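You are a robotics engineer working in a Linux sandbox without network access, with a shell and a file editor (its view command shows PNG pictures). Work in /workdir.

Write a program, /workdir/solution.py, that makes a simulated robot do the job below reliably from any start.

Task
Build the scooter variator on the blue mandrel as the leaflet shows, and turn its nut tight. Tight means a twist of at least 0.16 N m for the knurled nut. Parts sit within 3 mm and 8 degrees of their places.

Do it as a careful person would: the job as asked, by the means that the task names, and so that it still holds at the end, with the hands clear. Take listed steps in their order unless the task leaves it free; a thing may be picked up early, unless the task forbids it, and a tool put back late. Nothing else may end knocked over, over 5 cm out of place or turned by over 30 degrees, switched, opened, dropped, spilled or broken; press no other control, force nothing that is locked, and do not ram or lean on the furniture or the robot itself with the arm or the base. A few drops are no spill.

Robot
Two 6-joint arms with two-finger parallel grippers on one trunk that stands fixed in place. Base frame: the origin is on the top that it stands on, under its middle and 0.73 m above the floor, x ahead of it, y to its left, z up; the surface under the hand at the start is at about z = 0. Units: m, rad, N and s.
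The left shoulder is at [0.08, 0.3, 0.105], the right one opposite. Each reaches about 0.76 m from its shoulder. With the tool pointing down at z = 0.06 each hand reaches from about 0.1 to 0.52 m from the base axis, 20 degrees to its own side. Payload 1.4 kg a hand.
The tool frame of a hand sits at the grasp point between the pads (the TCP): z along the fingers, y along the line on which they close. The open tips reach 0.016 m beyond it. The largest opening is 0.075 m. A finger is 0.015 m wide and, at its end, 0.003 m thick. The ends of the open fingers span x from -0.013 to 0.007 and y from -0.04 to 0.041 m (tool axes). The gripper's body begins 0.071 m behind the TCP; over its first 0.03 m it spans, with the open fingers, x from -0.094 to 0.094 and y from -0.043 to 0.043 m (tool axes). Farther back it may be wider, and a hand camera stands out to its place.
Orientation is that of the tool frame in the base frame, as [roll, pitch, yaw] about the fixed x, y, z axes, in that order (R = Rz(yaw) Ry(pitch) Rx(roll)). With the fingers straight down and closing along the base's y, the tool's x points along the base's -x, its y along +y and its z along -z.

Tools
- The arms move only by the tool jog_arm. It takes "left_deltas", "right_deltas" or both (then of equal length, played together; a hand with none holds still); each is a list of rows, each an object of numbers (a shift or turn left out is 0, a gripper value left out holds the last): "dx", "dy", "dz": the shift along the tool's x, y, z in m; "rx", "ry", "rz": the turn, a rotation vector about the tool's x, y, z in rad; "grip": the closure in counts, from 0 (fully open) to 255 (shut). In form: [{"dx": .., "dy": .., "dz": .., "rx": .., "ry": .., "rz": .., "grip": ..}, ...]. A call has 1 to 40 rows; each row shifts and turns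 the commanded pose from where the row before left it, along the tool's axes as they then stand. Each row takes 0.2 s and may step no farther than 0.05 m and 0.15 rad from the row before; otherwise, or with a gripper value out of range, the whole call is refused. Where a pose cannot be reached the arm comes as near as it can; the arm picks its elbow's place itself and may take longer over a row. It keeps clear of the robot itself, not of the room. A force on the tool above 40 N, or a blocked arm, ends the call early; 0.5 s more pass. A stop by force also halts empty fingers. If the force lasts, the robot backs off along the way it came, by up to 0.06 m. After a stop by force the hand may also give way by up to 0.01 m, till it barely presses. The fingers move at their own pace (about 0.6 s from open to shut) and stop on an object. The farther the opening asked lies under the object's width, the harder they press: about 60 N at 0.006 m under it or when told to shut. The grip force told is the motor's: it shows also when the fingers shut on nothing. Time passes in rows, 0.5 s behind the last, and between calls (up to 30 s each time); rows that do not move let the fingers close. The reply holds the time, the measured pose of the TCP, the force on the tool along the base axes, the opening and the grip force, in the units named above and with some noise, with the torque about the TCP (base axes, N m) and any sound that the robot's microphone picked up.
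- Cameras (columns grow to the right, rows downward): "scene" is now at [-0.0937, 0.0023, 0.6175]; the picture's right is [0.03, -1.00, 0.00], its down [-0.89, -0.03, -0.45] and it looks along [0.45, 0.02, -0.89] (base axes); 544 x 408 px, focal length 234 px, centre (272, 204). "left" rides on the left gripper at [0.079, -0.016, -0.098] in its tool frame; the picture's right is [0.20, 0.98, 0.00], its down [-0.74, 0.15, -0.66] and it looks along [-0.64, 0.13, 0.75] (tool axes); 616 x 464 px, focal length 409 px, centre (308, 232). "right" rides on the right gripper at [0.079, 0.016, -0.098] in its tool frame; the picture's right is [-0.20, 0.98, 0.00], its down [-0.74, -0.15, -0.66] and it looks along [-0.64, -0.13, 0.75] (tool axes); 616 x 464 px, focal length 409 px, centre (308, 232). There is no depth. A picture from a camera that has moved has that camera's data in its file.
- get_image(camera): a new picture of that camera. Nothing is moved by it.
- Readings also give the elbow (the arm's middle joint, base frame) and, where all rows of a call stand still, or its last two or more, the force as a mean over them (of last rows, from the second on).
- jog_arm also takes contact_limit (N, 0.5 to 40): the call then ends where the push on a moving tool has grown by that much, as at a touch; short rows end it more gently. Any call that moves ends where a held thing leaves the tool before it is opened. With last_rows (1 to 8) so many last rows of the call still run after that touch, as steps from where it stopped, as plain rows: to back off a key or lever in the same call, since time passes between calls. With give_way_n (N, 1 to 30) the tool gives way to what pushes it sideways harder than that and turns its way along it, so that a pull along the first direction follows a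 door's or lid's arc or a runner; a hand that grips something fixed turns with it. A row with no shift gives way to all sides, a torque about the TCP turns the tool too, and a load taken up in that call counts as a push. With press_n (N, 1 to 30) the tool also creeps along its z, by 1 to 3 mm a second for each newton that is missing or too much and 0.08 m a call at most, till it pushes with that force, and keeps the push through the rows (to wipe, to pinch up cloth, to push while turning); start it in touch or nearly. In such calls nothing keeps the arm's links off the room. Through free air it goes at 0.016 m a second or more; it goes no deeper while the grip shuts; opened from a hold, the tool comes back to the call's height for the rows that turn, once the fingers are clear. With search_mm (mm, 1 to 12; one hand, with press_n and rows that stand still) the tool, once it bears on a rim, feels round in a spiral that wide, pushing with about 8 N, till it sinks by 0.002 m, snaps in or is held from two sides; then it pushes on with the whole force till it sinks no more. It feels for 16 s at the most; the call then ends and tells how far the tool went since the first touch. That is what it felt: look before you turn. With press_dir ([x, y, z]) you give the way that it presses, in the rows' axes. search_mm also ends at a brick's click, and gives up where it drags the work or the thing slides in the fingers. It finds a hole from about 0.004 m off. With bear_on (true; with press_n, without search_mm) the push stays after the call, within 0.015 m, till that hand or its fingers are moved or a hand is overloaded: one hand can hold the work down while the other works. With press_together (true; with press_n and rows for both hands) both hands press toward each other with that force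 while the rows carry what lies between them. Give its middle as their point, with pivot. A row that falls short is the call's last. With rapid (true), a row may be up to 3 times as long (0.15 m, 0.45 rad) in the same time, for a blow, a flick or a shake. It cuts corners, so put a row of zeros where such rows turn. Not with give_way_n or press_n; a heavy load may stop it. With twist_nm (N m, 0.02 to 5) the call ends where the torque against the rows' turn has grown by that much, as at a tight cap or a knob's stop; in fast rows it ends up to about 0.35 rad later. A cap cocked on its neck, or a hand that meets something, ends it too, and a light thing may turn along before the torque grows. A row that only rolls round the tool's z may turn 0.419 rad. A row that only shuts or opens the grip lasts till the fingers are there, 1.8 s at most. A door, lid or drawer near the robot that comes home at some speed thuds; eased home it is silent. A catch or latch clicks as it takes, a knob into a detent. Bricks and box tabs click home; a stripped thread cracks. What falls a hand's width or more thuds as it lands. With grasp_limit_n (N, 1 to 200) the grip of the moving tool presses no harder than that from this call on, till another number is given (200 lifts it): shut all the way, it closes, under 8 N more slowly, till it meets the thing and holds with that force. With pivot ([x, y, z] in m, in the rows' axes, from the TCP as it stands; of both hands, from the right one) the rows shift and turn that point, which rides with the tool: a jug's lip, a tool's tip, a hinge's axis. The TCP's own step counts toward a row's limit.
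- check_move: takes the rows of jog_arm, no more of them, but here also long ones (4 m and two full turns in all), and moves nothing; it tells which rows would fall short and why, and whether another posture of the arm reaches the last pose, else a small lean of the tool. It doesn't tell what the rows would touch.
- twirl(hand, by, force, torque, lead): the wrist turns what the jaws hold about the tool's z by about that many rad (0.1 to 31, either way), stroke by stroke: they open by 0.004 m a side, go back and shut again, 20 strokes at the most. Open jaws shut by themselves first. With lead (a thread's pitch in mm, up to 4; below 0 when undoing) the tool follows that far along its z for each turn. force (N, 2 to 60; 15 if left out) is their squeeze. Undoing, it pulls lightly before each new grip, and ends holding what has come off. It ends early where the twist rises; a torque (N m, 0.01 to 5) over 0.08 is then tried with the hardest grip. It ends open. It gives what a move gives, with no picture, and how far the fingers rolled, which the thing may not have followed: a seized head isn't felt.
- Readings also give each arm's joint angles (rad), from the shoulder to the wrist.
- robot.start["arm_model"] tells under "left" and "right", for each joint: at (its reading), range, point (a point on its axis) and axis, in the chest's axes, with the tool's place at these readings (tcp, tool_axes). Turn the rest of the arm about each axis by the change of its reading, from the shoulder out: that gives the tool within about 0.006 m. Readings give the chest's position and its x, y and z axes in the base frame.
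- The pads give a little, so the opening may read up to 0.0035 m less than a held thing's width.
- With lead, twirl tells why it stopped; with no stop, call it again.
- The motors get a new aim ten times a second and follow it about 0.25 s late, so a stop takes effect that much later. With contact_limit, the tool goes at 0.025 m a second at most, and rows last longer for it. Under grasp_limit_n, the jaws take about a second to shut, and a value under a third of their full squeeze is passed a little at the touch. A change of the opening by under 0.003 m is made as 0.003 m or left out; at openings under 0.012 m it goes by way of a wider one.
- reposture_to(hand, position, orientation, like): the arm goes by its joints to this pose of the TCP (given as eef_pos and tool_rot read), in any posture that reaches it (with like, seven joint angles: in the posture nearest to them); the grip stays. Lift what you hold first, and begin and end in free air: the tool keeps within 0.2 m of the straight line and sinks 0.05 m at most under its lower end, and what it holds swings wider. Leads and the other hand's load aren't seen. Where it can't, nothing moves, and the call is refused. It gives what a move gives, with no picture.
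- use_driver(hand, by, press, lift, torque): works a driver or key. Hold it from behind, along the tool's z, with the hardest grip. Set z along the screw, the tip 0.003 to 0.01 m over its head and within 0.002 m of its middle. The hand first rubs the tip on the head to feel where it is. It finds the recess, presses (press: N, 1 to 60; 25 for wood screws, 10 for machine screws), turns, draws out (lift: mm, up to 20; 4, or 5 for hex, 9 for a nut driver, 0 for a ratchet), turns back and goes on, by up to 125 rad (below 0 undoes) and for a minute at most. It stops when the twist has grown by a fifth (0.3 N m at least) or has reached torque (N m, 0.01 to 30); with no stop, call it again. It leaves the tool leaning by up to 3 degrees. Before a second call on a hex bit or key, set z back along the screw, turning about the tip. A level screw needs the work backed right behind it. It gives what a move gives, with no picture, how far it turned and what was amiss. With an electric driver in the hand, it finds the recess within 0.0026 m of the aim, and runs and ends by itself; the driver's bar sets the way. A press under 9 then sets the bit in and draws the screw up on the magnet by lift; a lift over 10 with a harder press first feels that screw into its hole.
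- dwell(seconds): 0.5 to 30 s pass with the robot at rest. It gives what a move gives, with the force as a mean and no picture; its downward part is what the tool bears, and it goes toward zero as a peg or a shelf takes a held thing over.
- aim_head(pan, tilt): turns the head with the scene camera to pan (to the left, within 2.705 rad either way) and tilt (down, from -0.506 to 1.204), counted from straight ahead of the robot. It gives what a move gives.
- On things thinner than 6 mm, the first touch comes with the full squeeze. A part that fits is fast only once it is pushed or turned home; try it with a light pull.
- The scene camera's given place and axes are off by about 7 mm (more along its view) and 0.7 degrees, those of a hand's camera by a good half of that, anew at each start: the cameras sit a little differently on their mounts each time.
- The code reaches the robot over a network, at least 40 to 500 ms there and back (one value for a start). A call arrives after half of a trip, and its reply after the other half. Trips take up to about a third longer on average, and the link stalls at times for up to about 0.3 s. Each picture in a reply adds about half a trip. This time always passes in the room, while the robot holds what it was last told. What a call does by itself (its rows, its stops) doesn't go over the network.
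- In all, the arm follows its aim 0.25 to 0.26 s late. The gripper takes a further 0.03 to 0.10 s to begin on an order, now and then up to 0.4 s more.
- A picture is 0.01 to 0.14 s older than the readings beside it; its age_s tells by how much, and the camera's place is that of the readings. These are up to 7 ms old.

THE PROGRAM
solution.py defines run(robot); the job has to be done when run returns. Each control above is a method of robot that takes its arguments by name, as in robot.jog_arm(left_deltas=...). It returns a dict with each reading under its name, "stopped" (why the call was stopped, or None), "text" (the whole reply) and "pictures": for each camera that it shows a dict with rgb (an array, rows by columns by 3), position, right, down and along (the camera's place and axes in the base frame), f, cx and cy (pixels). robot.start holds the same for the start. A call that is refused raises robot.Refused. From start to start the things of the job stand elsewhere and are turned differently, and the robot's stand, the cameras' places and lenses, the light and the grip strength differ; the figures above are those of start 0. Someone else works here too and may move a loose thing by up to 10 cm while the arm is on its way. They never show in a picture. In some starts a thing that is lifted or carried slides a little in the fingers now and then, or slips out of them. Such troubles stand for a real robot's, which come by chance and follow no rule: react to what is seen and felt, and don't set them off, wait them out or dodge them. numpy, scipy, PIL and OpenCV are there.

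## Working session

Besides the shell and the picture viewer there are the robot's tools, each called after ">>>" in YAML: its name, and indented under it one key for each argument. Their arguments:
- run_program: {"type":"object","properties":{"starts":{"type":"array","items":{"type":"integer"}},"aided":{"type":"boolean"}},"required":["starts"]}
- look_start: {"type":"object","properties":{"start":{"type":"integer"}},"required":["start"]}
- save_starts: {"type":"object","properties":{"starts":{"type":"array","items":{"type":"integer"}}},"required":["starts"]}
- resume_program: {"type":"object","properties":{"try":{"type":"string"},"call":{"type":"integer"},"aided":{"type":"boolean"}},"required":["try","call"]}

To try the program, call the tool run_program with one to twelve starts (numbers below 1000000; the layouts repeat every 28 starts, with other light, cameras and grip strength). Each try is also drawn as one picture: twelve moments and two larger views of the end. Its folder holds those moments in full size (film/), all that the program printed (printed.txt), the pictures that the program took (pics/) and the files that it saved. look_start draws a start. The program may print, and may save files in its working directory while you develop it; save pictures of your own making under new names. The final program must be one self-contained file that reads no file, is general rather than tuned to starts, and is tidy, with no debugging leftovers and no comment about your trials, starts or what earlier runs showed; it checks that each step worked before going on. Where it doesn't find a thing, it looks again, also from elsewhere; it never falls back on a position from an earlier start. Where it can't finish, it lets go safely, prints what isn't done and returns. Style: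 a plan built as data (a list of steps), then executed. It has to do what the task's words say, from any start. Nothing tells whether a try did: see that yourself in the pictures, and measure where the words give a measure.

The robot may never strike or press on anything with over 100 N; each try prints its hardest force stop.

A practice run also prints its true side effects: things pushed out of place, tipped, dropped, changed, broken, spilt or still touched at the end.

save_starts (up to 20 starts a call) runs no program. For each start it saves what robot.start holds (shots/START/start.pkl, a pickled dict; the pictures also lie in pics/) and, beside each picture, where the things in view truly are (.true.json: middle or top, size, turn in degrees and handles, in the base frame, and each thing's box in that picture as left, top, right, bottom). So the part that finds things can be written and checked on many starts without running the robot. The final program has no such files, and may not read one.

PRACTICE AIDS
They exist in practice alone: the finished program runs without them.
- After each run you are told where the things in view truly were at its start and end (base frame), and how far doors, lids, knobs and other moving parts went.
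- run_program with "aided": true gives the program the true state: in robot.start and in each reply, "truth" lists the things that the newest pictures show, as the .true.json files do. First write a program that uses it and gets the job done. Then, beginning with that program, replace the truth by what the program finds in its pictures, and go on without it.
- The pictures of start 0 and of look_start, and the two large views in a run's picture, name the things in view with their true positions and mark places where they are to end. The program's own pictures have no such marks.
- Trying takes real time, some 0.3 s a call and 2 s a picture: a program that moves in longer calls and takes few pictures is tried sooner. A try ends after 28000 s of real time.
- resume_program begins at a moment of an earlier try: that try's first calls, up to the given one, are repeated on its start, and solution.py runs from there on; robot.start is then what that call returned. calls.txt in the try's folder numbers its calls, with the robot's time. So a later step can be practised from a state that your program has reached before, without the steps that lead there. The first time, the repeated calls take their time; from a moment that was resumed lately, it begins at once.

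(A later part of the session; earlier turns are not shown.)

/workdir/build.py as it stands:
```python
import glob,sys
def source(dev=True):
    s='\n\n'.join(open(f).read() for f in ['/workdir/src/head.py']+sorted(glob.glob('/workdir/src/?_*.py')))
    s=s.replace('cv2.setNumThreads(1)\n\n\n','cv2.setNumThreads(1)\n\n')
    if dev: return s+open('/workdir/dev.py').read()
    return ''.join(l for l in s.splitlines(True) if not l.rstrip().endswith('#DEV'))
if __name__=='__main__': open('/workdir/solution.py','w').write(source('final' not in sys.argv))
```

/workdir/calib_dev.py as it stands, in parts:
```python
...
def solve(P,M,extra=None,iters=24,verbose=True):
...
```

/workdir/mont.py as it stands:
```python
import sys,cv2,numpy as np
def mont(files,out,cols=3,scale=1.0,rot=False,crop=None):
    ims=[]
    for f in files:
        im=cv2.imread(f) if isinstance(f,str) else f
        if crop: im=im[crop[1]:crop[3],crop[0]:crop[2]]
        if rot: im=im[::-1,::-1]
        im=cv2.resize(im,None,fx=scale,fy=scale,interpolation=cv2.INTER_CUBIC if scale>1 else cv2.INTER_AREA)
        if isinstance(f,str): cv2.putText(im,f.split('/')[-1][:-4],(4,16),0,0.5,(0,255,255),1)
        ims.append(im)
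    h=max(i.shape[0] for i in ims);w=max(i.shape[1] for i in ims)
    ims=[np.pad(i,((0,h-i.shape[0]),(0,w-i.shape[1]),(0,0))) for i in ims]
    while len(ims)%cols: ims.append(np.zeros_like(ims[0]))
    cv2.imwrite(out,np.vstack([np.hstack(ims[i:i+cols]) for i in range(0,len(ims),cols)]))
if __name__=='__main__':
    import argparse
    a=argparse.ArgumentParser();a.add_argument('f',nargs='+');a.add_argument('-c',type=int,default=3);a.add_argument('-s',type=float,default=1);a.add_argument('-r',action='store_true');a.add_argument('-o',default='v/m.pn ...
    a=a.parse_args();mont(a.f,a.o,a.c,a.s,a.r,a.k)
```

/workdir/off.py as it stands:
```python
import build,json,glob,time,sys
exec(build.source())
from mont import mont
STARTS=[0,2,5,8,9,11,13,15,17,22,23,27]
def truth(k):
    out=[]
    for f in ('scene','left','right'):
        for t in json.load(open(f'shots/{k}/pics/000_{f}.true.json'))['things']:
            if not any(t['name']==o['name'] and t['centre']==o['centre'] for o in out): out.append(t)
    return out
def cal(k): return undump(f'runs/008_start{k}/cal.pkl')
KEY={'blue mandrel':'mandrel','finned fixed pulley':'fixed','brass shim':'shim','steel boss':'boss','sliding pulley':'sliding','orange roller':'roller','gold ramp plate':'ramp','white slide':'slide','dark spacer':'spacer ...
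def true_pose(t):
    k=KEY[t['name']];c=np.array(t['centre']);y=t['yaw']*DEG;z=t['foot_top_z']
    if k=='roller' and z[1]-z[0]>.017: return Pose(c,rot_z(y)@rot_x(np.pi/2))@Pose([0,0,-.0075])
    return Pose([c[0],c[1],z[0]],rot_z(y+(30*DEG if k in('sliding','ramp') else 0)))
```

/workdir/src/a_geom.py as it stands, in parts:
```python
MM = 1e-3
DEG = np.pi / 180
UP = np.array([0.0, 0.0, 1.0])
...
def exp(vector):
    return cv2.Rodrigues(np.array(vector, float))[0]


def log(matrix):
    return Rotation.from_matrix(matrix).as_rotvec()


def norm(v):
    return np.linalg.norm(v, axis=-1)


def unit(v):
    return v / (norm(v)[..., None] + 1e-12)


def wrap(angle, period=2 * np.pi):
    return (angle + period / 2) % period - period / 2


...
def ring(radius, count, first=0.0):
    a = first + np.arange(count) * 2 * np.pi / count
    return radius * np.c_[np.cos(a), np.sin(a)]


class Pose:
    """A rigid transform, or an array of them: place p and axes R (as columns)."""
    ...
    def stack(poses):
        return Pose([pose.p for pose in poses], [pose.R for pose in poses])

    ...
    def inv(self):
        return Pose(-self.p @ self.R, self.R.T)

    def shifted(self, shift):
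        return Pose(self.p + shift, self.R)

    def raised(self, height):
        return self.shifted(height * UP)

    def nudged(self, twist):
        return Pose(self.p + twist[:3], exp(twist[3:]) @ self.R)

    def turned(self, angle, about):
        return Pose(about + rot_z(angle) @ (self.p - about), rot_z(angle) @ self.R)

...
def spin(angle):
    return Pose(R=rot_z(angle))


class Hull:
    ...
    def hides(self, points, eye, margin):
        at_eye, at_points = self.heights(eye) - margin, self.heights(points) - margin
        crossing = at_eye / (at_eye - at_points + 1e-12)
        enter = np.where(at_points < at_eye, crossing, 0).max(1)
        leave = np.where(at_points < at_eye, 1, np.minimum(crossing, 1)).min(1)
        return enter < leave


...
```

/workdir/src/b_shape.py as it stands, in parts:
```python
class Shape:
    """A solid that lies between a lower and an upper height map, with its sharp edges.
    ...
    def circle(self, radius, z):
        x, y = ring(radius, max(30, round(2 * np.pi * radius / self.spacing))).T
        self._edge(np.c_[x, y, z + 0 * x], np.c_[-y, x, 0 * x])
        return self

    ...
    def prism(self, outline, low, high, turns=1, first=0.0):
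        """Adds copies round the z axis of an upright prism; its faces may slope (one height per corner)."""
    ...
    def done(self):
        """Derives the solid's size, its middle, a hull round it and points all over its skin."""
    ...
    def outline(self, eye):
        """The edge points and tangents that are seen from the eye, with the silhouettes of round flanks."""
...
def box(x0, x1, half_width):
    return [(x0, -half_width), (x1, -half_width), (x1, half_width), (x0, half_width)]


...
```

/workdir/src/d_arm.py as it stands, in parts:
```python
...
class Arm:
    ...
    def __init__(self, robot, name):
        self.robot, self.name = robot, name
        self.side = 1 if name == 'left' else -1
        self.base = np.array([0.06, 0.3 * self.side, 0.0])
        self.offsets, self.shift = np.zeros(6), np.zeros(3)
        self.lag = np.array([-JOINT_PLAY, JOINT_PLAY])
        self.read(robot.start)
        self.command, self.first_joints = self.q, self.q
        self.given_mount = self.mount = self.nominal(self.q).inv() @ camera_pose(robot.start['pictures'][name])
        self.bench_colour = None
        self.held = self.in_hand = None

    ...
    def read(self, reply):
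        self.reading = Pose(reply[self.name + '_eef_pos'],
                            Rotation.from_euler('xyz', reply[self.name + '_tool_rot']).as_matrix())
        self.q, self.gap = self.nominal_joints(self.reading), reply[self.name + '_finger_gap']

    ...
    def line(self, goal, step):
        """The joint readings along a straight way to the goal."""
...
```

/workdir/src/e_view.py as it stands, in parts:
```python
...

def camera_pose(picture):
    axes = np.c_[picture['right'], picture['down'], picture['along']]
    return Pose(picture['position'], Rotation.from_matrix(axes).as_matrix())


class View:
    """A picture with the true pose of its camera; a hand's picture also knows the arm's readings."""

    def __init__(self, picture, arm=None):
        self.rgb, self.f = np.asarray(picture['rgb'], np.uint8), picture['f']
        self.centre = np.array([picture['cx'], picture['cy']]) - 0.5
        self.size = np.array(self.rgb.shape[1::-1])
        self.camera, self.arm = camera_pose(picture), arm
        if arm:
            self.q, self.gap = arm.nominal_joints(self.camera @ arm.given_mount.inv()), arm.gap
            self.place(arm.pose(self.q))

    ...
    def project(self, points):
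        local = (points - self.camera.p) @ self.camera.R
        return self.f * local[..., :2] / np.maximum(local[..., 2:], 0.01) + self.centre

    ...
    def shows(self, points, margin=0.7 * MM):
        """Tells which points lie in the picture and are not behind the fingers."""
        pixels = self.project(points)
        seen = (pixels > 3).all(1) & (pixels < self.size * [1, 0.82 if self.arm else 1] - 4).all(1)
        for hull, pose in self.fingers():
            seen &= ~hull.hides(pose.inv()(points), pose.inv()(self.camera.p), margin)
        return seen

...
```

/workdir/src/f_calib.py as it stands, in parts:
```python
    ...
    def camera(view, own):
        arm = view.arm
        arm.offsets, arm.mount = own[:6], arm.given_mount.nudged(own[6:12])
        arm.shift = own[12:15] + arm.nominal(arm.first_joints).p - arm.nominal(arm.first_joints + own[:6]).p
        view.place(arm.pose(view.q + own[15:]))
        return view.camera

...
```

```bash
cd /workdir; cat > col.py <<'E'
exec(open('off.py').read())
import collections
S=collections.defaultdict(list)
def tint(rgb):
    l=np.log(rgb.astype(np.float32)+6);return np.stack([l[...,0]-l[...,1],l[...,1]-l[...,2],l.mean(-1)],-1)
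for k in STARTS:
    arms,views=cal(k);T=truth(k);line=[]
    m=[t for t in T if 'mandrel' in t['name']][0]['centre']
    x,y=np.mgrid[.1:.42:.005,-.25:.25:.005].reshape(2,-1);G=np.c_[x,y+m[1],0*x]
    for who in (arms[0],arms[1],None):
        vs=[v for v in views if v.arm is who]
        if not vs: continue
        per=[]
        for v in vs:
            s=v.shows(G)
            if s.sum()>300:
                uv=v.project(G[s]).round().astype(int);per.append(np.median(tint(v.rgb[uv[:,1],uv[:,0]]),0))
        b=np.median(per,0);line.append(f'{b.round(2).tolist()} sd{np.std(per,0).round(2).tolist()}'.replace(' ',''))
        if who is None: continue
        for v in vs:
            tn=tint(cv2.GaussianBlur(v.rgb,(0,0),.7))-b
            s=v.shows(G);uv=v.project(G[s][::7]).round().astype(int);S['bench'].append(tn[uv[:,1],uv[:,0]])
            for t in T:
                if t['name'] not in KEY: continue
                n=KEY[t['name']];sh=SHAPES[n];P=true_pose(t)
                if not v.shows(P(sh.hull.corners),.004).all() or unit(v.camera.p-P.p)[2]<.7: continue
                pts=sh.skin[::3];pts=pts[~sh.hides(pts,P.inv()(v.camera.p))]
                if n=='mandrel': pts=pts[(pts[:,2]<.03)&(norm(pts[:,:2])>.02)]
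                mask=np.zeros((464,616),np.uint8);uv=v.project(P(pts)).round().astype(int);mask[uv[:,1],uv[:,0]]=1
                mask=cv2.erode(cv2.morphologyEx(mask,cv2.MORPH_CLOSE,np.ones((7,7) if sh.radius<.03 else (13,13))),np.ones((3,3)))
                a=tn[mask>0]
                if len(a): S[n].append(a[np.random.choice(len(a),60)])
    print(k,*line)
im=np.full((3*330,4*400,3),255,np.uint8)
for i,(n,a) in enumerate(S.items()):
    a=np.concatenate(a);print(n,len(a),np.percentile(a,[5,25,50,75,95],axis=0).T.round(2).tolist())
    ox,oy=i%4*400,i//4*330
    cv2.putText(im,n,(ox+5,oy+15),0,.5,(0,0,0))
    for g in np.arange(-.5,1.6,.5):
        cv2.line(im,(int(ox+150+g*150),oy),(int(ox+150+g*150),oy+329),(200,200,200) if g else (0,0,0))
    for g in np.arange(-1,1.1,.5): cv2.line(im,(ox,int(oy+180-g*150)),(ox+399,int(oy+180-g*150)),(200,200,200) if g else (0,0,0))
    for u,w,l in a[np.random.choice(len(a),2500)]:
        c=np.clip(l/1.0,-1,1);cv2.circle(im,(int(ox+np.clip(150+u*150,0,399)),int(oy+np.clip(180-w*150,0,329))),1,(int(128-127*c),60,int(128+127*c)),-1)
cv2.imwrite('v/m.png',im)
E
python col.py
```

```text
0 [0.20000000298023224,0.2199999988079071,4.639999866485596]sd[0.019999999552965164,0.029999999329447746,0.07000000029802322] [0.20000000298023224,0.23999999463558197,4.480000019073486]sd[0.009999999776482582,0.019999999552965164,0.11999999731779099] [0.20000000298023224,0.25,4.380000114440918]sd[0.0,0.0,0.0]
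2 [0.1899999976158142,0.20999999344348907,4.639999866485596]sd[0.019999999552965164,0.029999999329447746,0.07999999821186066] [0.27000001072883606,0.28999999165534973,4.610000133514404]sd[0.009999999776482582,0.009999999776482582,0.029999999329447746] [0.1899999976158142,0.23999999463558197,4.449999809265137]sd[0.0,0.0,0.0]
5 [0.1899999976158142,0.25999999046325684,4.630000114440918]sd[0.019999999552965164,0.029999999329447746,0.09000000357627869] [0.20999999344348907,0.3100000023841858,4.650000095367432]sd[0.019999999552965164,0.029999999329447746,0.11999999731779099] [0.23000000417232513,0.27000001072883606,4.610000133514404]sd[0.0,0.0,0.0]
8 [0.23000000417232513,0.23999999463558197,4.480000019073486]sd[0.029999999329447746,0.03999999910593033,0.07000000029802322] [0.2199999988079071,0.25999999046325684,4.360000133514404]sd[0.009999999776482582,0.019999999552965164,0.11999999731779099] [0.25999999046325684,0.30000001192092896,4.400000095367432]sd[0.0,0.0,0.0]
9 [0.20999999344348907,0.20000000298023224,4.619999885559082]sd[0.07000000029802322,0.07000000029802322,0.12999999523162842] [0.23000000417232513,0.27000001072883606,4.730000019073486]sd[0.019999999552965164,0.029999999329447746,0.14000000059604645] [0.20999999344348907,0.25999999046325684,4.659999847412109]sd[0.0,0.0,0.0]
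11 [0.2800000011920929,0.30000001192092896,4.489999771118164]sd[0.009999999776482582,0.019999999552965164,0.15000000596046448] [0.25,0.3199999928474426,4.579999923706055]sd[0.009999999776482582,0.019999999552965164,0.019999999552965164] [0.1599999964237213,0.20000000298023224,4.269999980926514]sd[0.0,0.0,0.0]
13 [0.2800000011920929,0.2800000011920929,4.550000190734863]sd[0.05999999865889549,0.05999999865889549,0.10000000149011612] [0.25,0.2800000011920929,4.619999885559082]sd[0.019999999552965164,0.029999999329447746,0.09000000357627869] [0.27000001072883606,0.3100000023841858,4.489999771118164]sd[0.0,0.0,0.0]
15 [0.30000001192092896,0.27000001072883606,4.480000019073486]sd[0.019999999552965164,0.03999999910593033,0.09000000357627869] [0.2800000011920929,0.28999999165534973,4.539999961853027]sd[0.029999999329447746,0.029999999329447746,0.1599999964237213] [0.4099999964237213,0.3700000047683716,4.369999885559082]sd[0.0,0.0,0.0]
17 [0.2199999988079071,0.25999999046325684,4.710000038146973]sd[0.019999999552965164,0.03999999910593033,0.07999999821186066] [0.2199999988079071,0.33000001311302185,4.71999979019165]sd[0.019999999552965164,0.029999999329447746,0.12999999523162842] [0.25,0.3499999940395355,4.769999980926514]sd[0.0,0.0,0.0]
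22 [0.23000000417232513,0.2800000011920929,4.659999847412109]sd[0.019999999552965164,0.03999999910593033,0.07999999821186066] [0.25,0.27000001072883606,4.619999885559082]sd[0.009999999776482582,0.019999999552965164,0.12999999523162842] [0.23999999463558197,0.28999999165534973,4.449999809265137]sd[0.0,0.0,0.0]
23 [0.20999999344348907,0.25999999046325684,4.539999961853027]sd[0.029999999329447746,0.03999999910593033,0.07000000029802322] [0.2800000011920929,0.3199999928474426,4.590000152587891]sd[0.019999999552965164,0.019999999552965164,0.10000000149011612] [0.28999999165534973,0.3400000035762787,4.630000114440918]sd[0.0,0.0,0.0]
27 [0.17000000178813934,0.20999999344348907,4.5]sd[0.019999999552965164,0.03999999910593033,0.07000000029802322] [0.20000000298023224,0.23999999463558197,4.570000171661377]sd[0.019999999552965164,0.029999999329447746,0.14000000059604645] [0.20999999344348907,0.23999999463558197,4.519999980926514]sd[0.0,0.0,0.0]
bench 84091 [[-0.41, -0.02, 0.0, 0.02, 0.06], [-0.56, -0.03, 0.0, 0.04, 0.14], [-0.42, -0.14, -0.01, 0.13, 0.45]]
shim 2460 [[-0.18, -0.01, 0.01, 0.05, 0.15], [-0.02, 0.13, 0.44, 0.57, 0.7], [-0.58, -0.15, 0.06, 0.3, 0.77]]
roller 18360 [[0.01, 0.42, 0.61, 0.72, 0.78], [-0.03, 0.08, 0.25, 0.39, 0.72], [-0.94, -0.45, -0.15, 0.08, 0.35]]
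slide 9660 [[-0.22, -0.19, -0.15, -0.08, -0.01], [-0.2, -0.14, -0.1, -0.04, 0.02], [-0.61, -0.28, 0.06, 0.61, 0.89]]
ramp 2760 [[-0.25, -0.09, -0.05, -0.01, 0.07], [-0.04, 0.24, 0.42, 0.48, 0.86], [-0.88, -0.25, 0.16, 0.53, 0.85]]
spacer 3540 [[-0.25, -0.22, -0.19, -0.05, 0.02], [-0.27, -0.24, -0.22, -0.1, 0.02], [-1.51, -0.72, -0.29, -0.02, 0.31]]
boss 2760 [[-0.27, -0.22, -0.19, -0.07, 0.0], [-0.26, -0.22, -0.18, -0.08, 0.02], [-1.01, -0.37, 0.04, 0.55, 0.9]]
sliding 120 [[-0.24, -0.22, -0.21, -0.2, -0.19], [-0.24, -0.22, -0.21, -0.2, -0.16], [-0.23, 0.16, 0.42, 0.62, 0.85]]
fixed 780 [[-0.25, -0.23, -0.22, -0.02, 0.04], [-0.22, -0.2, -0.17, -0.02, 0.11], [-0.85, 0.05, 0.31, 0.41, 0.61]]
nut 1620 [[-0.25, -0.19, -0.11, -0.03, 0.04], [-0.22, -0.19, -0.13, -0.05, 0.06], [-0.83, -0.42, -0.16, 0.27, 0.68]]
mandrel 120 [[-0.65, -0.57, -0.49, -0.38, -0.28], [-0.73, -0.7, -0.65, -0.6, -0.5], [-0.99, -0.61, -0.4, -0.25, -0.13]]
```

View /workdir/v/m.png

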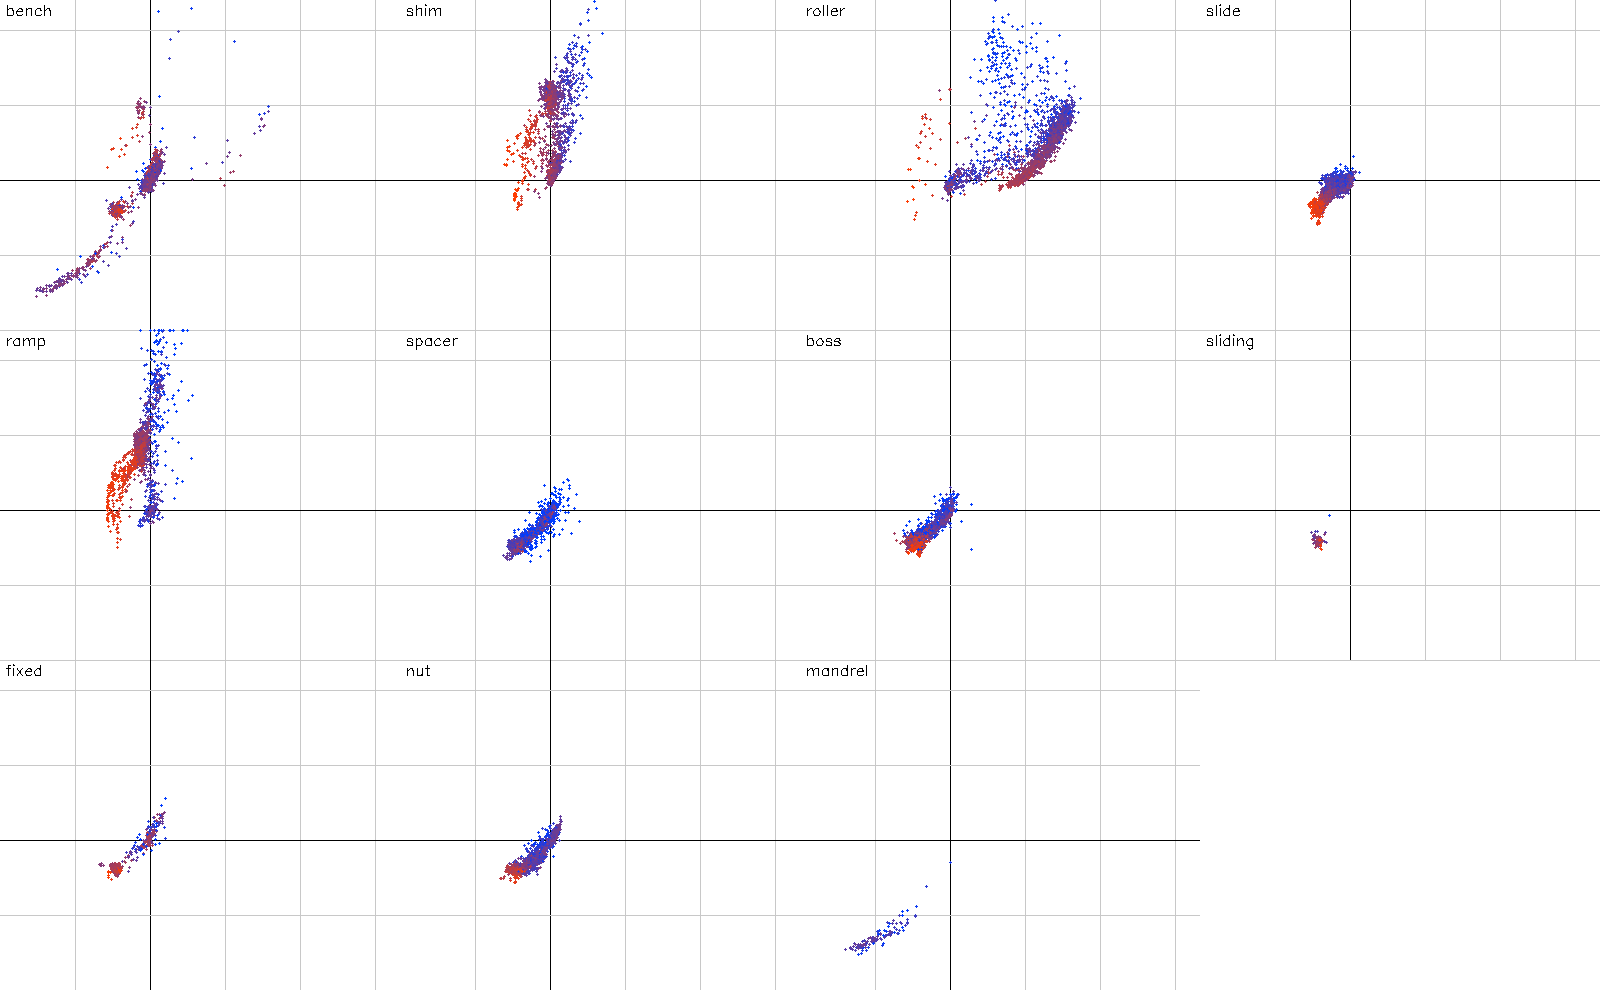

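```bash
cd /workdir; python - <<'E'
import re
s=open('src/e_view.py').read()
s=s.replace('''class View:''','''def fade(x, none, full):
    return np.clip((x - none) / (full - none), 0, 1)


def tint(rgb):
    """Red over green, green over blue, and the brightness; all as logarithms."""
    return cv2.transform(cv2.log(np.float32(rgb) + 6), np.array([[1, -1, 0], [0, 1, -1], [1 / 3] * 3]))


COLOURS = dict(
    bench=lambda red, yellow, light: (fade(abs(red - 0.25 * yellow), 0.11, 0.06) * fade(abs(yellow - 0.08), 0.26, 0.17)
                                      * fade(abs(light + 0.15), 0.95, 0.75)),
    grey=lambda red, yellow, light: fade(red, -0.08, -0.16) * fade(abs(yellow + 0.19), 0.26, 0.16),
    white=lambda red, yellow, light: fade(red, -0.05, -0.12) * fade(abs(yellow + 0.1), 0.25, 0.15) * fade(light, 0, 0.4),
    gold=lambda red, yellow, light: fade(yellow - 1.3 * red, 0.2, 0.33) * fade(red, 0.3, 0.2),
    orange=lambda red, yellow, light: fade(red, 0.18, 0.35),
    blue=lambda red, yellow, light: fade(yellow + red, -0.65, -0.9))


class View:''',1)
s=s.replace('''        self.camera, self.arm = camera_pose(picture), arm
''','''        self.camera, self.arm = camera_pose(picture), arm
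        self.bench_tint = arm and arm.bench_tint
''')
s+='''
    def colour(self, name):
        """How much each pixel has this colour, which is judged against the bench's."""
        return COLOURS[name](*cv2.split(tint(cv2.blur(self.rgb, (3, 3))) - self.bench_tint))

    def tint_at(self, points):
        column, row = self.project(points[self.shows(points)]).round().astype(int).T
        return tint(self.rgb)[row, column]

    def from_above(self, image, grid, height):
        """The image as it falls on a level grid at this height."""
        to_camera = self.camera.R.T @ np.c_[[0, grid.cell, 0], [grid.cell, 0, 0], [*grid.corner, height] - self.camera.p]
        to_pixels = np.array([[self.f, 0, self.centre[0]], [0, self.f, self.centre[1]], [0, 0, 1]]) @ to_camera
        warped = cv2.warpPerspective(image, to_pixels, grid.shape[::-1], flags=cv2.INTER_LINEAR | cv2.WARP_INVERSE_MAP)
        rows, columns = np.ogrid[:grid.shape[0], :grid.shape[1]]
        return warped * (to_camera[2, 0] * columns + to_camera[2, 2] > -to_camera[2, 1] * rows)


class Grid:
    """Level cells over a stretch of the bench."""

    def __init__(self, corner, size, cell):
        self.corner, self.cell, self.shape = np.array(corner), cell, tuple(int(s / cell) for s in size)
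        self.xy = self.corner + cell * np.dstack(np.indices(self.shape))


class Edges:
    """The strength and the direction of the edges in a piece of a picture."""

    def __init__(self, view, points, margin):
        pixels = view.project(points)
        self.corner = np.clip(pixels.min(0) - margin, 0, view.size - 8).astype(int)
        far = np.clip(pixels.max(0) + margin, self.corner + 8, view.size).astype(int)
        piece = cv2.GaussianBlur(np.float32(view.rgb[self.corner[1]:far[1], self.corner[0]:far[0]]), (0, 0), 0.6)
        light = 8 * (cv2.GaussianBlur(piece.mean(-1), (0, 0), 3) + 40)
        x, y = cv2.Sobel(piece, -1, 1, 0), cv2.Sobel(piece, -1, 0, 1)
        tensor = np.dstack([(x * x - y * y).sum(-1), 2 * (x * y).sum(-1), (x * x + y * y).sum(-1)])
        self.tensor = tensor / light[..., None] ** 2

    def sample(self, image, pixels, normals):
        """The part of the image's edges that runs across the normals, and its last channel."""
        x, y = normals.T[..., None]
        values = cv2.remap(image, np.float32(pixels - self.corner), None, cv2.INTER_LINEAR)
        return values[..., 0] * (x * x - y * y) + values[..., 1] * 2 * x * y, values[..., 2]

    def softened(self, blur):
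        return cv2.GaussianBlur(self.tensor / (self.tensor[..., 2:] + 2 * FAINT_EDGE), (0, 0), blur)

    def nearest(self, pixels, normals, reach):
        """How far along its normal each pixel is from a fitting edge, and how good that edge is."""
        steps = np.arange(-reach - 0.5, reach + 0.6, 0.5)
        across, total = self.sample(self.tensor, pixels[:, None] + steps[:, None] * normals[:, None], normals)
        strength = np.sqrt(np.maximum(across + total, 0))
        before, here, after = (strength[:, :-2], strength[:, 1:-1], strength[:, 2:])
        quality = (here > before) * (here >= after) * np.maximum(across / (total + FAINT_EDGE), 0)[:, 1:-1] ** 2
        quality = quality * np.exp(-(1.2 * steps[1:-1] / reach) ** 2)
        rows, best = np.arange(len(pixels)), quality.argmax(1)
        around = np.clip(best[:, None] + np.arange(-1, 4), 0, len(steps) - 1)
        peak = strength[rows[:, None], around]
        peak = np.maximum(peak - 0.6 * peak[:, 2:3], 0) + 1e-9
        return (peak * steps[around]).sum(1) / peak.sum(1), quality[rows, best]
'''
s=s.replace('''def camera_pose(picture):''','''FAINT_EDGE = 0.03 ** 2


def camera_pose(picture):''',1)
open('src/e_view.py','w').write(s)
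s=open('src/d_arm.py').read()
s=s.replace('self.bench_colour = None','self.bench_tint = None')
open('src/d_arm.py','w').write(s)
E
cat > src/g_fit.py <<'E'
# ---------------------------------------------------------------- fitting shapes to pictures

def freedom(shift, turn, axes=np.eye(3)):
    """How far a pose may be off along (mm) and about (degrees) these axes, as the columns of a matrix of twists."""
    return np.kron(np.eye(2), axes) * np.r_[np.multiply(shift, MM), np.multiply(turn, DEG)]


def nudge_about(pose, twist, pivot):
    return pose.shifted(-pivot).nudged(twist).shifted(pivot)


def visible_edges(shape, pose, view, screens, margin=0.7 * MM):
    """The shape's edge points and tangents, in its own frame, that the view shows past the screens (shape, pose)."""
    points, tangents = shape.outline(pose.inv()(view.camera.p))
    seen = view.shows(pose(points), margin)
    for screen, place in screens:
        seen[seen] = ~screen.hides(place.inv()(pose(points[seen])), place.inv()(view.camera.p))
    seen &= norm(np.cross(tangents, unit(points - pose.inv()(view.camera.p)))) > 0.2
    return points[seen], tangents[seen]


def in_picture(view, pose, points, tangents):
    pixels = view.project(pose(points))
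    return pixels, unit((view.project(pose(points + 1e-4 * tangents)) - pixels)[:, ::-1] * [1e3, -1e3])


def screens_before(shape, pose, view, screens):
    """Those of the screens that may hide something of the shape."""
    middle, size = pose(shape.middle), shape.radius + shape.height / 2
    return [(screen, place) for screen, place in screens
            if screen.hull.hides(place.inv()([middle]), place.inv()(view.camera.p), size)[0]]


def search(shape, poses, views, reach, screens=(), axes=np.eye(3)[:2]):
    """Shifts each pose along two axes, within reach, to where its edges fit best; gives (score, pose), best first."""
    step = max(reach / 9, 0.6 * MM)
    shifts = np.mgrid[-reach:reach + step / 2:step, -reach:reach + step / 2:step].reshape(2, -1).T @ axes
    sums, counts = np.zeros((len(poses), len(shifts))), np.zeros(len(poses))
    middle = poses[0](shape.middle)
    for view in views:
        moves = view.project(middle + shifts) - view.project(middle)
        edges = Edges(view, np.concatenate([pose(shape.hull.corners) for pose in poses]), abs(moves).max() + 6)
        field = edges.softened(max(0.5, 0.45 * step * view.f / norm(middle - view.camera.p)))
        near = screens_before(shape, poses[0], view, screens)
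        for k, pose in enumerate(poses):
            points, tangents = visible_edges(shape, pose, view, near, min(reach / 2, 2 * MM))
            every = len(points) // 200 + 1
            if len(points):
                pixels, normals = in_picture(view, pose, points[::every], tangents[::every])
                sums[k] += every * edges.sample(field, pixels[:, None] + moves, normals)[0].sum(0)
                counts[k] += len(points)
    scores = sums / (counts + 0.3 * counts.max() + 1)[:, None]
    return sorted(((row.max(), pose.shifted(shifts[row.argmax()])) for row, pose in zip(scores, poses)),
                  key=lambda found: -found[0])


Fit = namedtuple('Fit', 'pose score count')


def fit(shape, pose, views, free, screens=(), reaches=(4, 3, 2, 2, 1.5, 1.5), guess=None):
    """Moves the pose, as far as it is free, till the shape's edges lie on those in the pictures.

    With several views, each may also be a little off by itself. The guess, if given, is the middle of the freedom.
    """
    pivot, guess = (guess or pose)(shape.middle), guess or pose
    values = np.zeros(6 + 2 * len(views))
    values[:6] = np.linalg.lstsq(free, pose.shifted(-pivot) @ Pose(guess.inv()(pivot)) - Pose(R=guess.R), 1e-6)[0]
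    edges = [Edges(view, pose(shape.hull.corners), 20) for view in views]
    near = [screens_before(shape, pose, view, screens) for view in views]
    slack = 1.2 * (len(views) > 1)
    for turn, reach in enumerate(reaches):
        if turn % 3 == 0:
            seen = [visible_edges(shape, pose, view, screens) for view, screens in zip(views, near)]
        matrix, vector, qualities = np.eye(len(values)), -values, []
        for k, (view, (points, tangents)) in enumerate(zip(views, seen)):
            if len(points):
                own = np.r_[:6, 6 + 2 * k, 7 + 2 * k]
                pixels, normals = in_picture(view, pose, points, tangents)
                miss, quality = edges[k].nearest(pixels + slack * values[own[6:]], normals, reach)
                local = (pose(points) - view.camera.p) @ view.camera.R
                pull = np.c_[normals, -(normals * local[:, :2]).sum(1) / local[:, 2]] * view.f / local[:, 2:]
                pull = pull @ view.camera.R.T
                slopes = np.c_[np.c_[pull, np.cross(pose(points) - pose(shape.middle), pull)] @ free, slack * normals]
                weighted = slopes.T * quality / (1 + (2 * miss / reach) ** 2)
                matrix[np.ix_(own, own)] += weighted @ slopes
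                vector[own] += weighted @ miss
                qualities.append(quality)
        values = values + np.linalg.solve(matrix, vector)
        pose = nudge_about(guess, free @ values[:6], pivot)
    qualities = np.concatenate([[], *qualities])
    return Fit(pose, qualities.sum() / (len(qualities) + 10), len(qualities))
E
cat >> off.py <<'E'
def over(view,items,zoom=300,pad=10,screens=()):
    uv=np.concatenate([view.project(p(s.hull.corners)) for s,p in items]);lo=np.clip(uv.min(0)-pad,0,view.size-10).astype(int);hi=np.clip(uv.max(0)+pad,lo+10,view.size).astype(int)
    im=view.rgb[lo[1]:hi[1],lo[0]:hi[0],::-1];im=(255*(im/max(120,np.percentile(im,99.5))).clip(0,1)**.75).astype(np.uint8);z=zoom/max(im.shape[:2]);im=cv2.resize(im,None,fx=z,fy=z,interpolation=cv2.INTER_CUBIC)
    for s,p in items:
        pts,_=visible_edges(s,p,view,[(a,b) for a,b in list(items)+list(screens) if b is not p])
        for u in (view.project(p(pts))-lo+.5)*z-.5: cv2.circle(im,tuple(np.round(u*4).astype(int)),3,(255,0,255),-1,cv2.LINE_AA,2)
    return im
def best_views(views,s,p,n=5):
    sc=[v.shows(p(s.hull.corners)).mean()**2*unit(v.camera.p-p.p)[2]/norm(v.camera.p-p.p)*(v.arm is not None) for v in views]
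    return [views[i] for i in np.argsort(sc)[::-1][:n] if sc[i]>.5]
E
cat > t3.py <<'E'
exec(open('off.py').read())
import collections
R=collections.defaultdict(list);t0=time.time();ims=[]
for k in STARTS:
    arms,views=cal(k);T=[t for t in truth(k) if t['name'] in KEY];rows=[]
    for t in T:
        n=KEY[t['name']];s=SHAPES[n];P=true_pose(t);vs=best_views(views,s,P,6)
        scr=[(SHAPES[KEY[o['name']]],true_pose(o)) for o in T if o is not t and SHAPES[KEY[o['name']]].radius>.03]
        if not vs: print(k,n,'unseen');continue
        P1=search(s,[P],vs[:4],.009,scr)[0]
        f=fit(s,P1[1],vs,freedom((10,10,3),(0,0,10)),scr)
        rows.append((n,P(s.middle),(f.pose(s.middle)-P(s.middle))*1e3,f.score,P1[0],len(vs)))
        if k==0 and n not in [r[0] for r in rows[:-1]]: ims+=[over(v,[(s,f.pose)],200,screens=scr) for v in vs[:3]]
    E=np.array([r[2] for r in rows]);X=np.array([r[1] for r in rows]);A=np.c_[X[:,:2]-X[:,:2].mean(0),np.ones(len(X))];c=np.linalg.lstsq(A,E,rcond=None)[0];res=E-A@c
    print(k,'mean',c[2],'slope',c[:2].ravel(),'res',res.std(0))
    for r,e in zip(rows,res): R[r[0]].append([*e,r[3]*100,r[4]*100,r[5]])
for n,a in R.items(): print(n,len(a),'mean',np.mean(a,0),'sd',np.std(a,0)[:3],'min',np.min(a,0)[3:])
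print(time.time()-t0);mont(ims,'v/m.png',9)
E
python t3.py
```

```text
0 mean [-0.5 -0.8  2.6] slope [ 0.6  0.2  3.3  1.9 -1.3  4. ] res [0.8 0.6 2.3]
2 mean [ 1.6 -0.4  2. ] slope [ 1.4  5.2 -3.7 -6.2  0.3  5.5] res [0.5 0.3 1.7]
5 mean [-1.6  0.4  2. ] slope [-0.1  0.6 -2.7 -0.7  1.6  0. ] res [0.6 0.6 2.3]
8 mean [ 0.1 -0.4  2.5] slope [ -1.   -1.  -10.9  -2.3   0.9  12. ] res [0.7 0.5 1.9]
9 mean [-2.8 -1.1  2.1] slope [ 3.   1.  -6.3 -2.9  2.6 -1.7] res [0.6 0.6 2.7]
11 mean [-3.7  9.7 -0.1] slope [ 0.7  0.8 -8.7 -7.5  0.7 -1. ] res [1.4 1.2 1.2]
13 mean [-1.4 -1.3  1.4] slope [ 0.1  2.3  3.7 -2.6  2.8  3.3] res [0.7 0.7 1.7]
15 mean [-2.4 -2.1  1.3] slope [  2.2  10.3   9.1 -10.9   2.7   9.8] res [0.6 0.7 2. ]
17 mean [-2.3  0.5  1. ] slope [ 0.6 -2.7 -6.4 -1.1  0.4  0.9] res [0.6 0.6 2.3]
22 mean [-1.6 -0.3  1.6] slope [-0.7  1.4  2.9 -0.2 -1.3  0.4] res [0.6 0.6 2.1]
23 mean [-1.1 -0.2  1.6] slope [ 0.2  8.2  0.2 -6.9  0.8 -1. ] res [0.5 0.4 2.2]
27 mean [-0.5 -1.1  2.2] slope [-2.   8.1  2.9 -4.9  1.6  6.4] res [0.7 0.6 1.6]
mandrel 12 mean [ 0.9 -0.   0.4 61.1 53.2  5.8] sd [0.4 0.5 0.5] min [20.7 24.6  4. ]
fixed 12 mean [-0.1  0.3  0.3 75.3 56.9  6. ] sd [0.4 0.8 0.8] min [17.4  9.8  6. ]
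shim 9 mean [-0.1 -0.2  0.2 54.3 44.1  5.8] sd [1.1 0.7 1.6] min [41.2 38.   5. ]
boss 11 mean [ 0.  -0.   0.1 55.4 49.6  5.5] sd [0.5 0.4 1.2] min [35.6 33.9  4. ]
sliding 12 mean [ 0.3 -0.4  1.4 50.8 36.8  4.4] sd [0.6 0.6 1.5] min [19.4 17.7  3. ]
roller 66 mean [-0.2 -0.1 -2.  45.  42.9  5.7] sd [0.6 0.7 1.2] min [23.7 17.   3. ]
ramp 12 mean [ 0.1  0.3  2.4 71.1 52.6  6. ] sd [0.7 0.4 1.2] min [23.7 19.1  6. ]
slide 32 mean [-0.   0.2  1.8 45.6 33.3  5.8] sd [0.6 0.4 1.5] min [27.2 14.7  2. ]
spacer 12 mean [ 0.2  0.2  1.1 69.4 52.7  5.7] sd [0.5 0.4 1.7] min [48.  39.6  4. ]
nut 5 mean [-0.9 -0.6  0.5 53.2 49.3  6. ] sd [1.2 1.2 0.5] min [ 9.6 13.   6. ]
9.952248573303223
```

View /workdir/v/m.png

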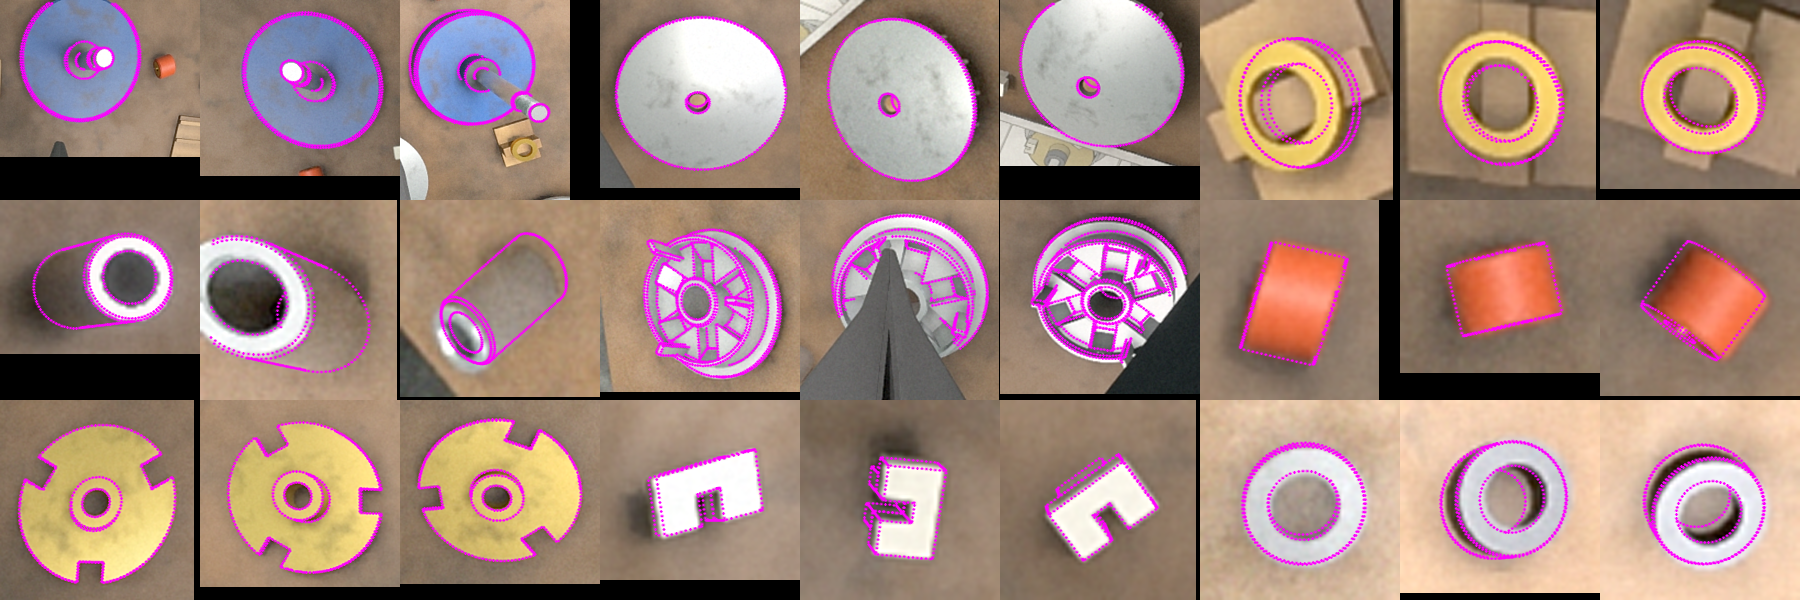

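```bash
cd /workdir; cat > t4.py <<'E'
exec(open('off.py').read())
ims=[];ims2=[];ims3=[]
def crop(v,X,r,o=260):
    u=v.project(X[None])[0];n=int(r*v.f/norm(X-v.camera.p));u=u.astype(int);c=v.rgb[max(0,u[1]-n):u[1]+n,max(0,u[0]-n):u[0]+n,::-1];c=(255*(c/np.percentile(c,99.7)).clip(0,1)**.8).astype(np.uint8)
    up=v.project(X[None]+.01*UP)[0]-v.project(X[None])[0];c=cv2.resize(c,(o,o),interpolation=cv2.INTER_CUBIC)
    return cv2.warpAffine(c,cv2.getRotationMatrix2D((o/2,o/2),np.degrees(np.arctan2(up[1],up[0]))+90,1),(o,o))
C={'shim':[],'fixed':[],'rack':[]}
for k in STARTS:
    arms,views=cal(k)
    for t in truth(k):
        n=KEY.get(t['name'],'rack' if 'rack' in t['name'] else '')
        if n in C:
            X=np.array(t['centre']);r={'shim':.035,'fixed':.065,'rack':.085}[n]
            for v in views[:-1]:
                if v.shows(X+np.c_[ring(r*.9,8),np.zeros(8)]).all(): C[n].append((unit(v.camera.p-X)[2]*(1 if n!='rack' else .3)+2*norm(v.camera.p-X),crop(v,X,r)))
        if 'rest' in t['name'] or 'rack' in t['name']: print(k,t['name'],t['size'],t['yaw'],t['centre'],end='; ')
mont([c[1] for n in C for c in sorted(C[n],key=lambda c:c[0])[:6]],'v/m.png',6)
E
python t4.py | cut -c1-900
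```

```text
11 reed valve rest [0.076, 0.038, 0.03] -90.0 [0.315, -0.39, 0.015]; 23 pulley rest [0.064, 0.064, 0.044] -91.0 [0.425, 0.196, 0.022]; 
```

View /workdir/v/m.png

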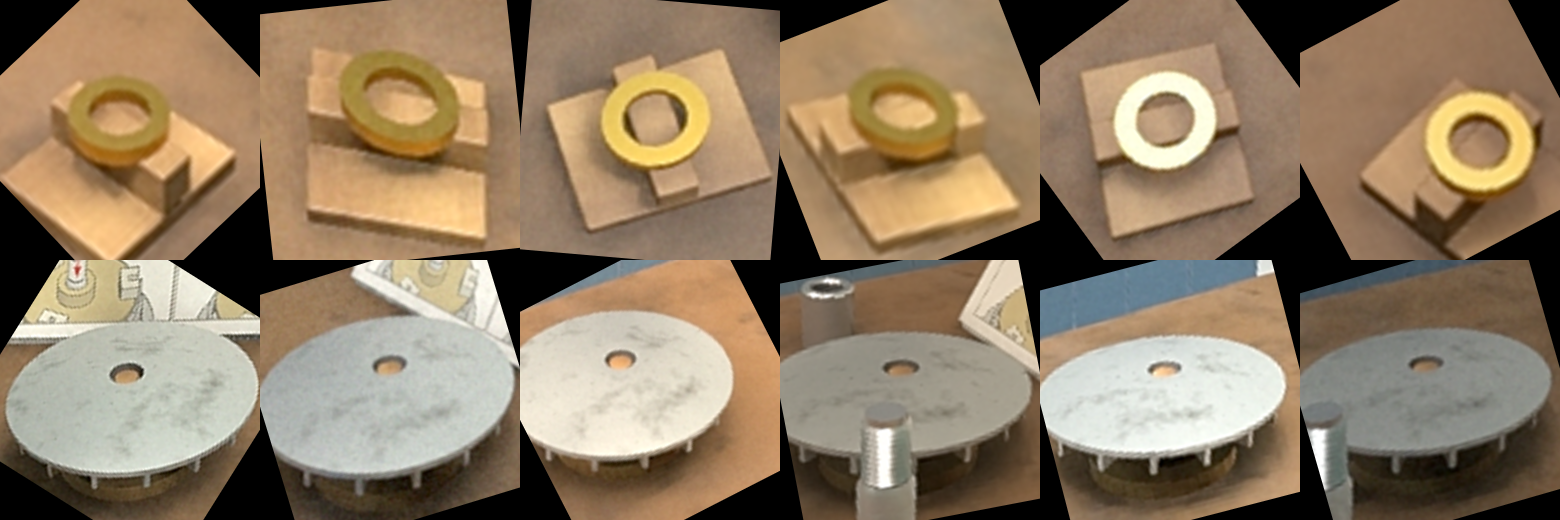

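```bash
cd /workdir; cat >> off.py <<'E'
def tune(make,par,steps,cases,free,rounds=3,reaches=(2,1.5,1.5)):
    "cases: [pose, views, screens]"
    def score(par,keep=False):
        s=make(**par);tot=0;n=0
        for c in cases:
            f=fit(s,c[0],c[1],free,c[2],reaches);tot+=f.score*f.count;n+=f.count
            if keep: c[0]=f.pose
        return tot/n
    best=score(par,True)
    for r in range(rounds):
        for k,st in steps.items():
            for d in (st/2**r,-st/2**r):
                while True:
                    p2={**par,k:round(par[k]+d,2)};s=score(p2)
                    if s<=best: break
                    best,par=s,p2
        best=score(par,True);print(round(best,3),par)
    return par
E
cat > t5.py <<'E'
exec(open('off.py').read())
def fixed(n=16,r0=22,r1=53,ht=1,z0=0,zr=9.3,zt=11.7,top=21): return Shape(56).turned((7.3,zr,top),(12,zr,top),(54,zr,zt)).prism(box(r0,r1,ht),z0,zr,n).done()
def rest(a=22,b=18,h=3,w=4.5): return Shape(30).prism(box(-a,a,b),0,h).prism(box(-w,w,b),h,15).done()
cases=[];cs2=[]
for k in STARTS:
    arms,views=cal(k)
    for t in truth(k):
        if 'fixed' in t['name']:
            P=true_pose(t);s=SHAPES['fixed']
            for v in views[:-1]:
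                if v.shows(P(s.hull.corners)).all() and unit(v.camera.p-P.p)[2]<.62 and norm(v.camera.p-P.p)<.36:
                    f=fit(s,search(s,[P],[v],.012)[0][1],[v],freedom((10,10,3),(1,1,0)));cases.append([f.pose,[v],[]])
        if 'shim'==KEY.get(t['name']):
            P=true_pose(t);s=SHAPES['shim'];vs=best_views(views,s,P,4);P=fit(s,search(s,[P],vs,.012)[0][1],vs,freedom((10,10,3),(0,0,0))).pose;r=rest()
            for v in vs[:2]:
                P1=fit(s,P,[v],freedom((3,3,0),(0,0,0))).pose
                F=search(r,[P1.raised(-.015)@spin(a*DEG) for a in range(0,180,6)],[v],.002,[(s,P1)]);print(k,round(wrap(F[0][1].yaw-t['yaw']*DEG,np.pi)/DEG),round(F[0][0],2),end='; ');cs2.append([F[0][1],[v],[(s,P1)]])
print(len(cases))
for n in (12,14,15,16,18,20):
    s=fixed(n);print(n,np.mean([search(s,[c[0]@spin(a*2*np.pi/n/20) for a in range(20)],c[1],.0006)[0][0] for c in cases[:8]]))
s=fixed(16);print(len(s.points))
for c in cases[:8]: c[0]=search(s,[c[0]@spin(a*2*np.pi/16/20) for a in range(20)],c[1],.0006)[0][1];print(round(wrap(c[0].yaw,np.pi/8)/DEG),end=' ')
par=tune(fixed,dict(r1=53,ht=1,z0=0,zr=9.3,zt=11.7,top=21),dict(r1=.6,ht=.3,z0=.6,zr=.4,zt=.4,top=.4),cases[:8],freedom((3,3,3),(1,1,2)),2)
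p2=tune(rest,dict(a=22,b=18,h=3,w=4.5),dict(a=.6,b=.6,h=.6,w=.6),cs2,freedom((3,3,0),(0,0,4)),2)
mont([over(c[1][0],[(fixed(**par),c[0])],390) for c in cases[:4]]+[over(c[1][0],[(rest(**p2),c[0])],390,screens=c[2]) for c in cs2[:8:2]],'v/m.png',4)
E
time python t5.py
```

```text
0 0 0.49; 0 0 0.55; 5 0 0.48; 5 0 0.52; 8 0 0.49; 8 0 0.5; 11 0 0.46; 11 0 0.47; 13 0 0.49; 13 0 0.43; 15 0 0.5; 15 0 0.38; 17 0 0.44; 17 0 0.5; 22 0 0.47; 22 0 0.46; 27 0 0.41; 27 0 0.29; 0
12 nan
14 nan
15 nan
16 nan
18 nan
20 nan
1578
numpy/_core/fromnumeric.py:3860: RuntimeWarning: Mean of empty slice.
  return _methods._mean(a, axis=axis, dtype=dtype,
numpy/_core/_methods.py:144: RuntimeWarning: invalid value encountered in scalar divide
  ret = ret.dtype.type(ret / rcount)
Traceback (most recent call last):
  File "/workdir/t5.py", line 23, in <module>
    par=tune(fixed,dict(r1=53,ht=1,z0=0,zr=9.3,zt=11.7,top=21),dict(r1=.6,ht=.3,z0=.6,zr=.4,zt=.4,top=.4),cases[:8],freedom((3,3,3),(1,1,2)),2)
  File "<string>", line 35, in tune
  File "<string>", line 34, in score
ZeroDivisionError: division by zero

real	0m2.558s
user	0m2.411s
sys	0m0.124s
```

```bash
cd /workdir; sed -i 's/v.shows(P(s.hull.corners)).all() and unit(v.camera.p-P.p)\[2\]<.62 and norm(v.camera.p-P.p)<.36/v.shows(P(s.points)).mean()>.9 and unit(v.camera.p-P.p)[2]<.72 and norm(v.camera.p-P.p)<.4/; s/;print(k,round(wrap(F\[0\]\[1\].yaw-t\[.yaw.\]\*DEG,np.pi)\/DEG),round(F\[0\]\[0\],2),end=.; .)//' t5.py; time python t5.py
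```

```text
0
12 nan
14 nan
15 nan
16 nan
18 nan
20 nan
1578
numpy/_core/fromnumeric.py:3860: RuntimeWarning: Mean of empty slice.
  return _methods._mean(a, axis=axis, dtype=dtype,
numpy/_core/_methods.py:144: RuntimeWarning: invalid value encountered in scalar divide
  ret = ret.dtype.type(ret / rcount)
Traceback (most recent call last):
  File "/workdir/t5.py", line 23, in <module>
    par=tune(fixed,dict(r1=53,ht=1,z0=0,zr=9.3,zt=11.7,top=21),dict(r1=.6,ht=.3,z0=.6,zr=.4,zt=.4,top=.4),cases[:8],freedom((3,3,3),(1,1,2)),2)
  File "<string>", line 35, in tune
  File "<string>", line 34, in score
ZeroDivisionError: division by zero

real	0m2.266s
user	0m2.198s
sys	0m0.068s
```

```bash
cd /workdir; sed -i 's/norm(v.camera.p-P.p)<.4/norm(v.camera.p-P.p)<.52/' t5.py; time python t5.py 2>&1 | tail -20
```

```text
4
12 0.5282540637576228
14 0.5258830248518302
15 0.545229834767356
16 0.515016770701183
18 0.4801078140833034
20 0.46119896261132926
1578
-3 2 -6 0 0.763 {'r1': 38.0, 'ht': 1, 'z0': 0, 'zr': 10.9, 'zt': 11.3, 'top': 21}
0.771 {'r1': 36.8, 'ht': 1, 'z0': 0, 'zr': 10.9, 'zt': 11.1, 'top': 20.8}
0.576 {'a': 22, 'b': 18, 'h': 1.2, 'w': 4.5}
0.579 {'a': 22, 'b': 18, 'h': 1.5, 'w': 4.8}
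real	0m10.402s
user	0m10.279s
sys	0m0.121s
```

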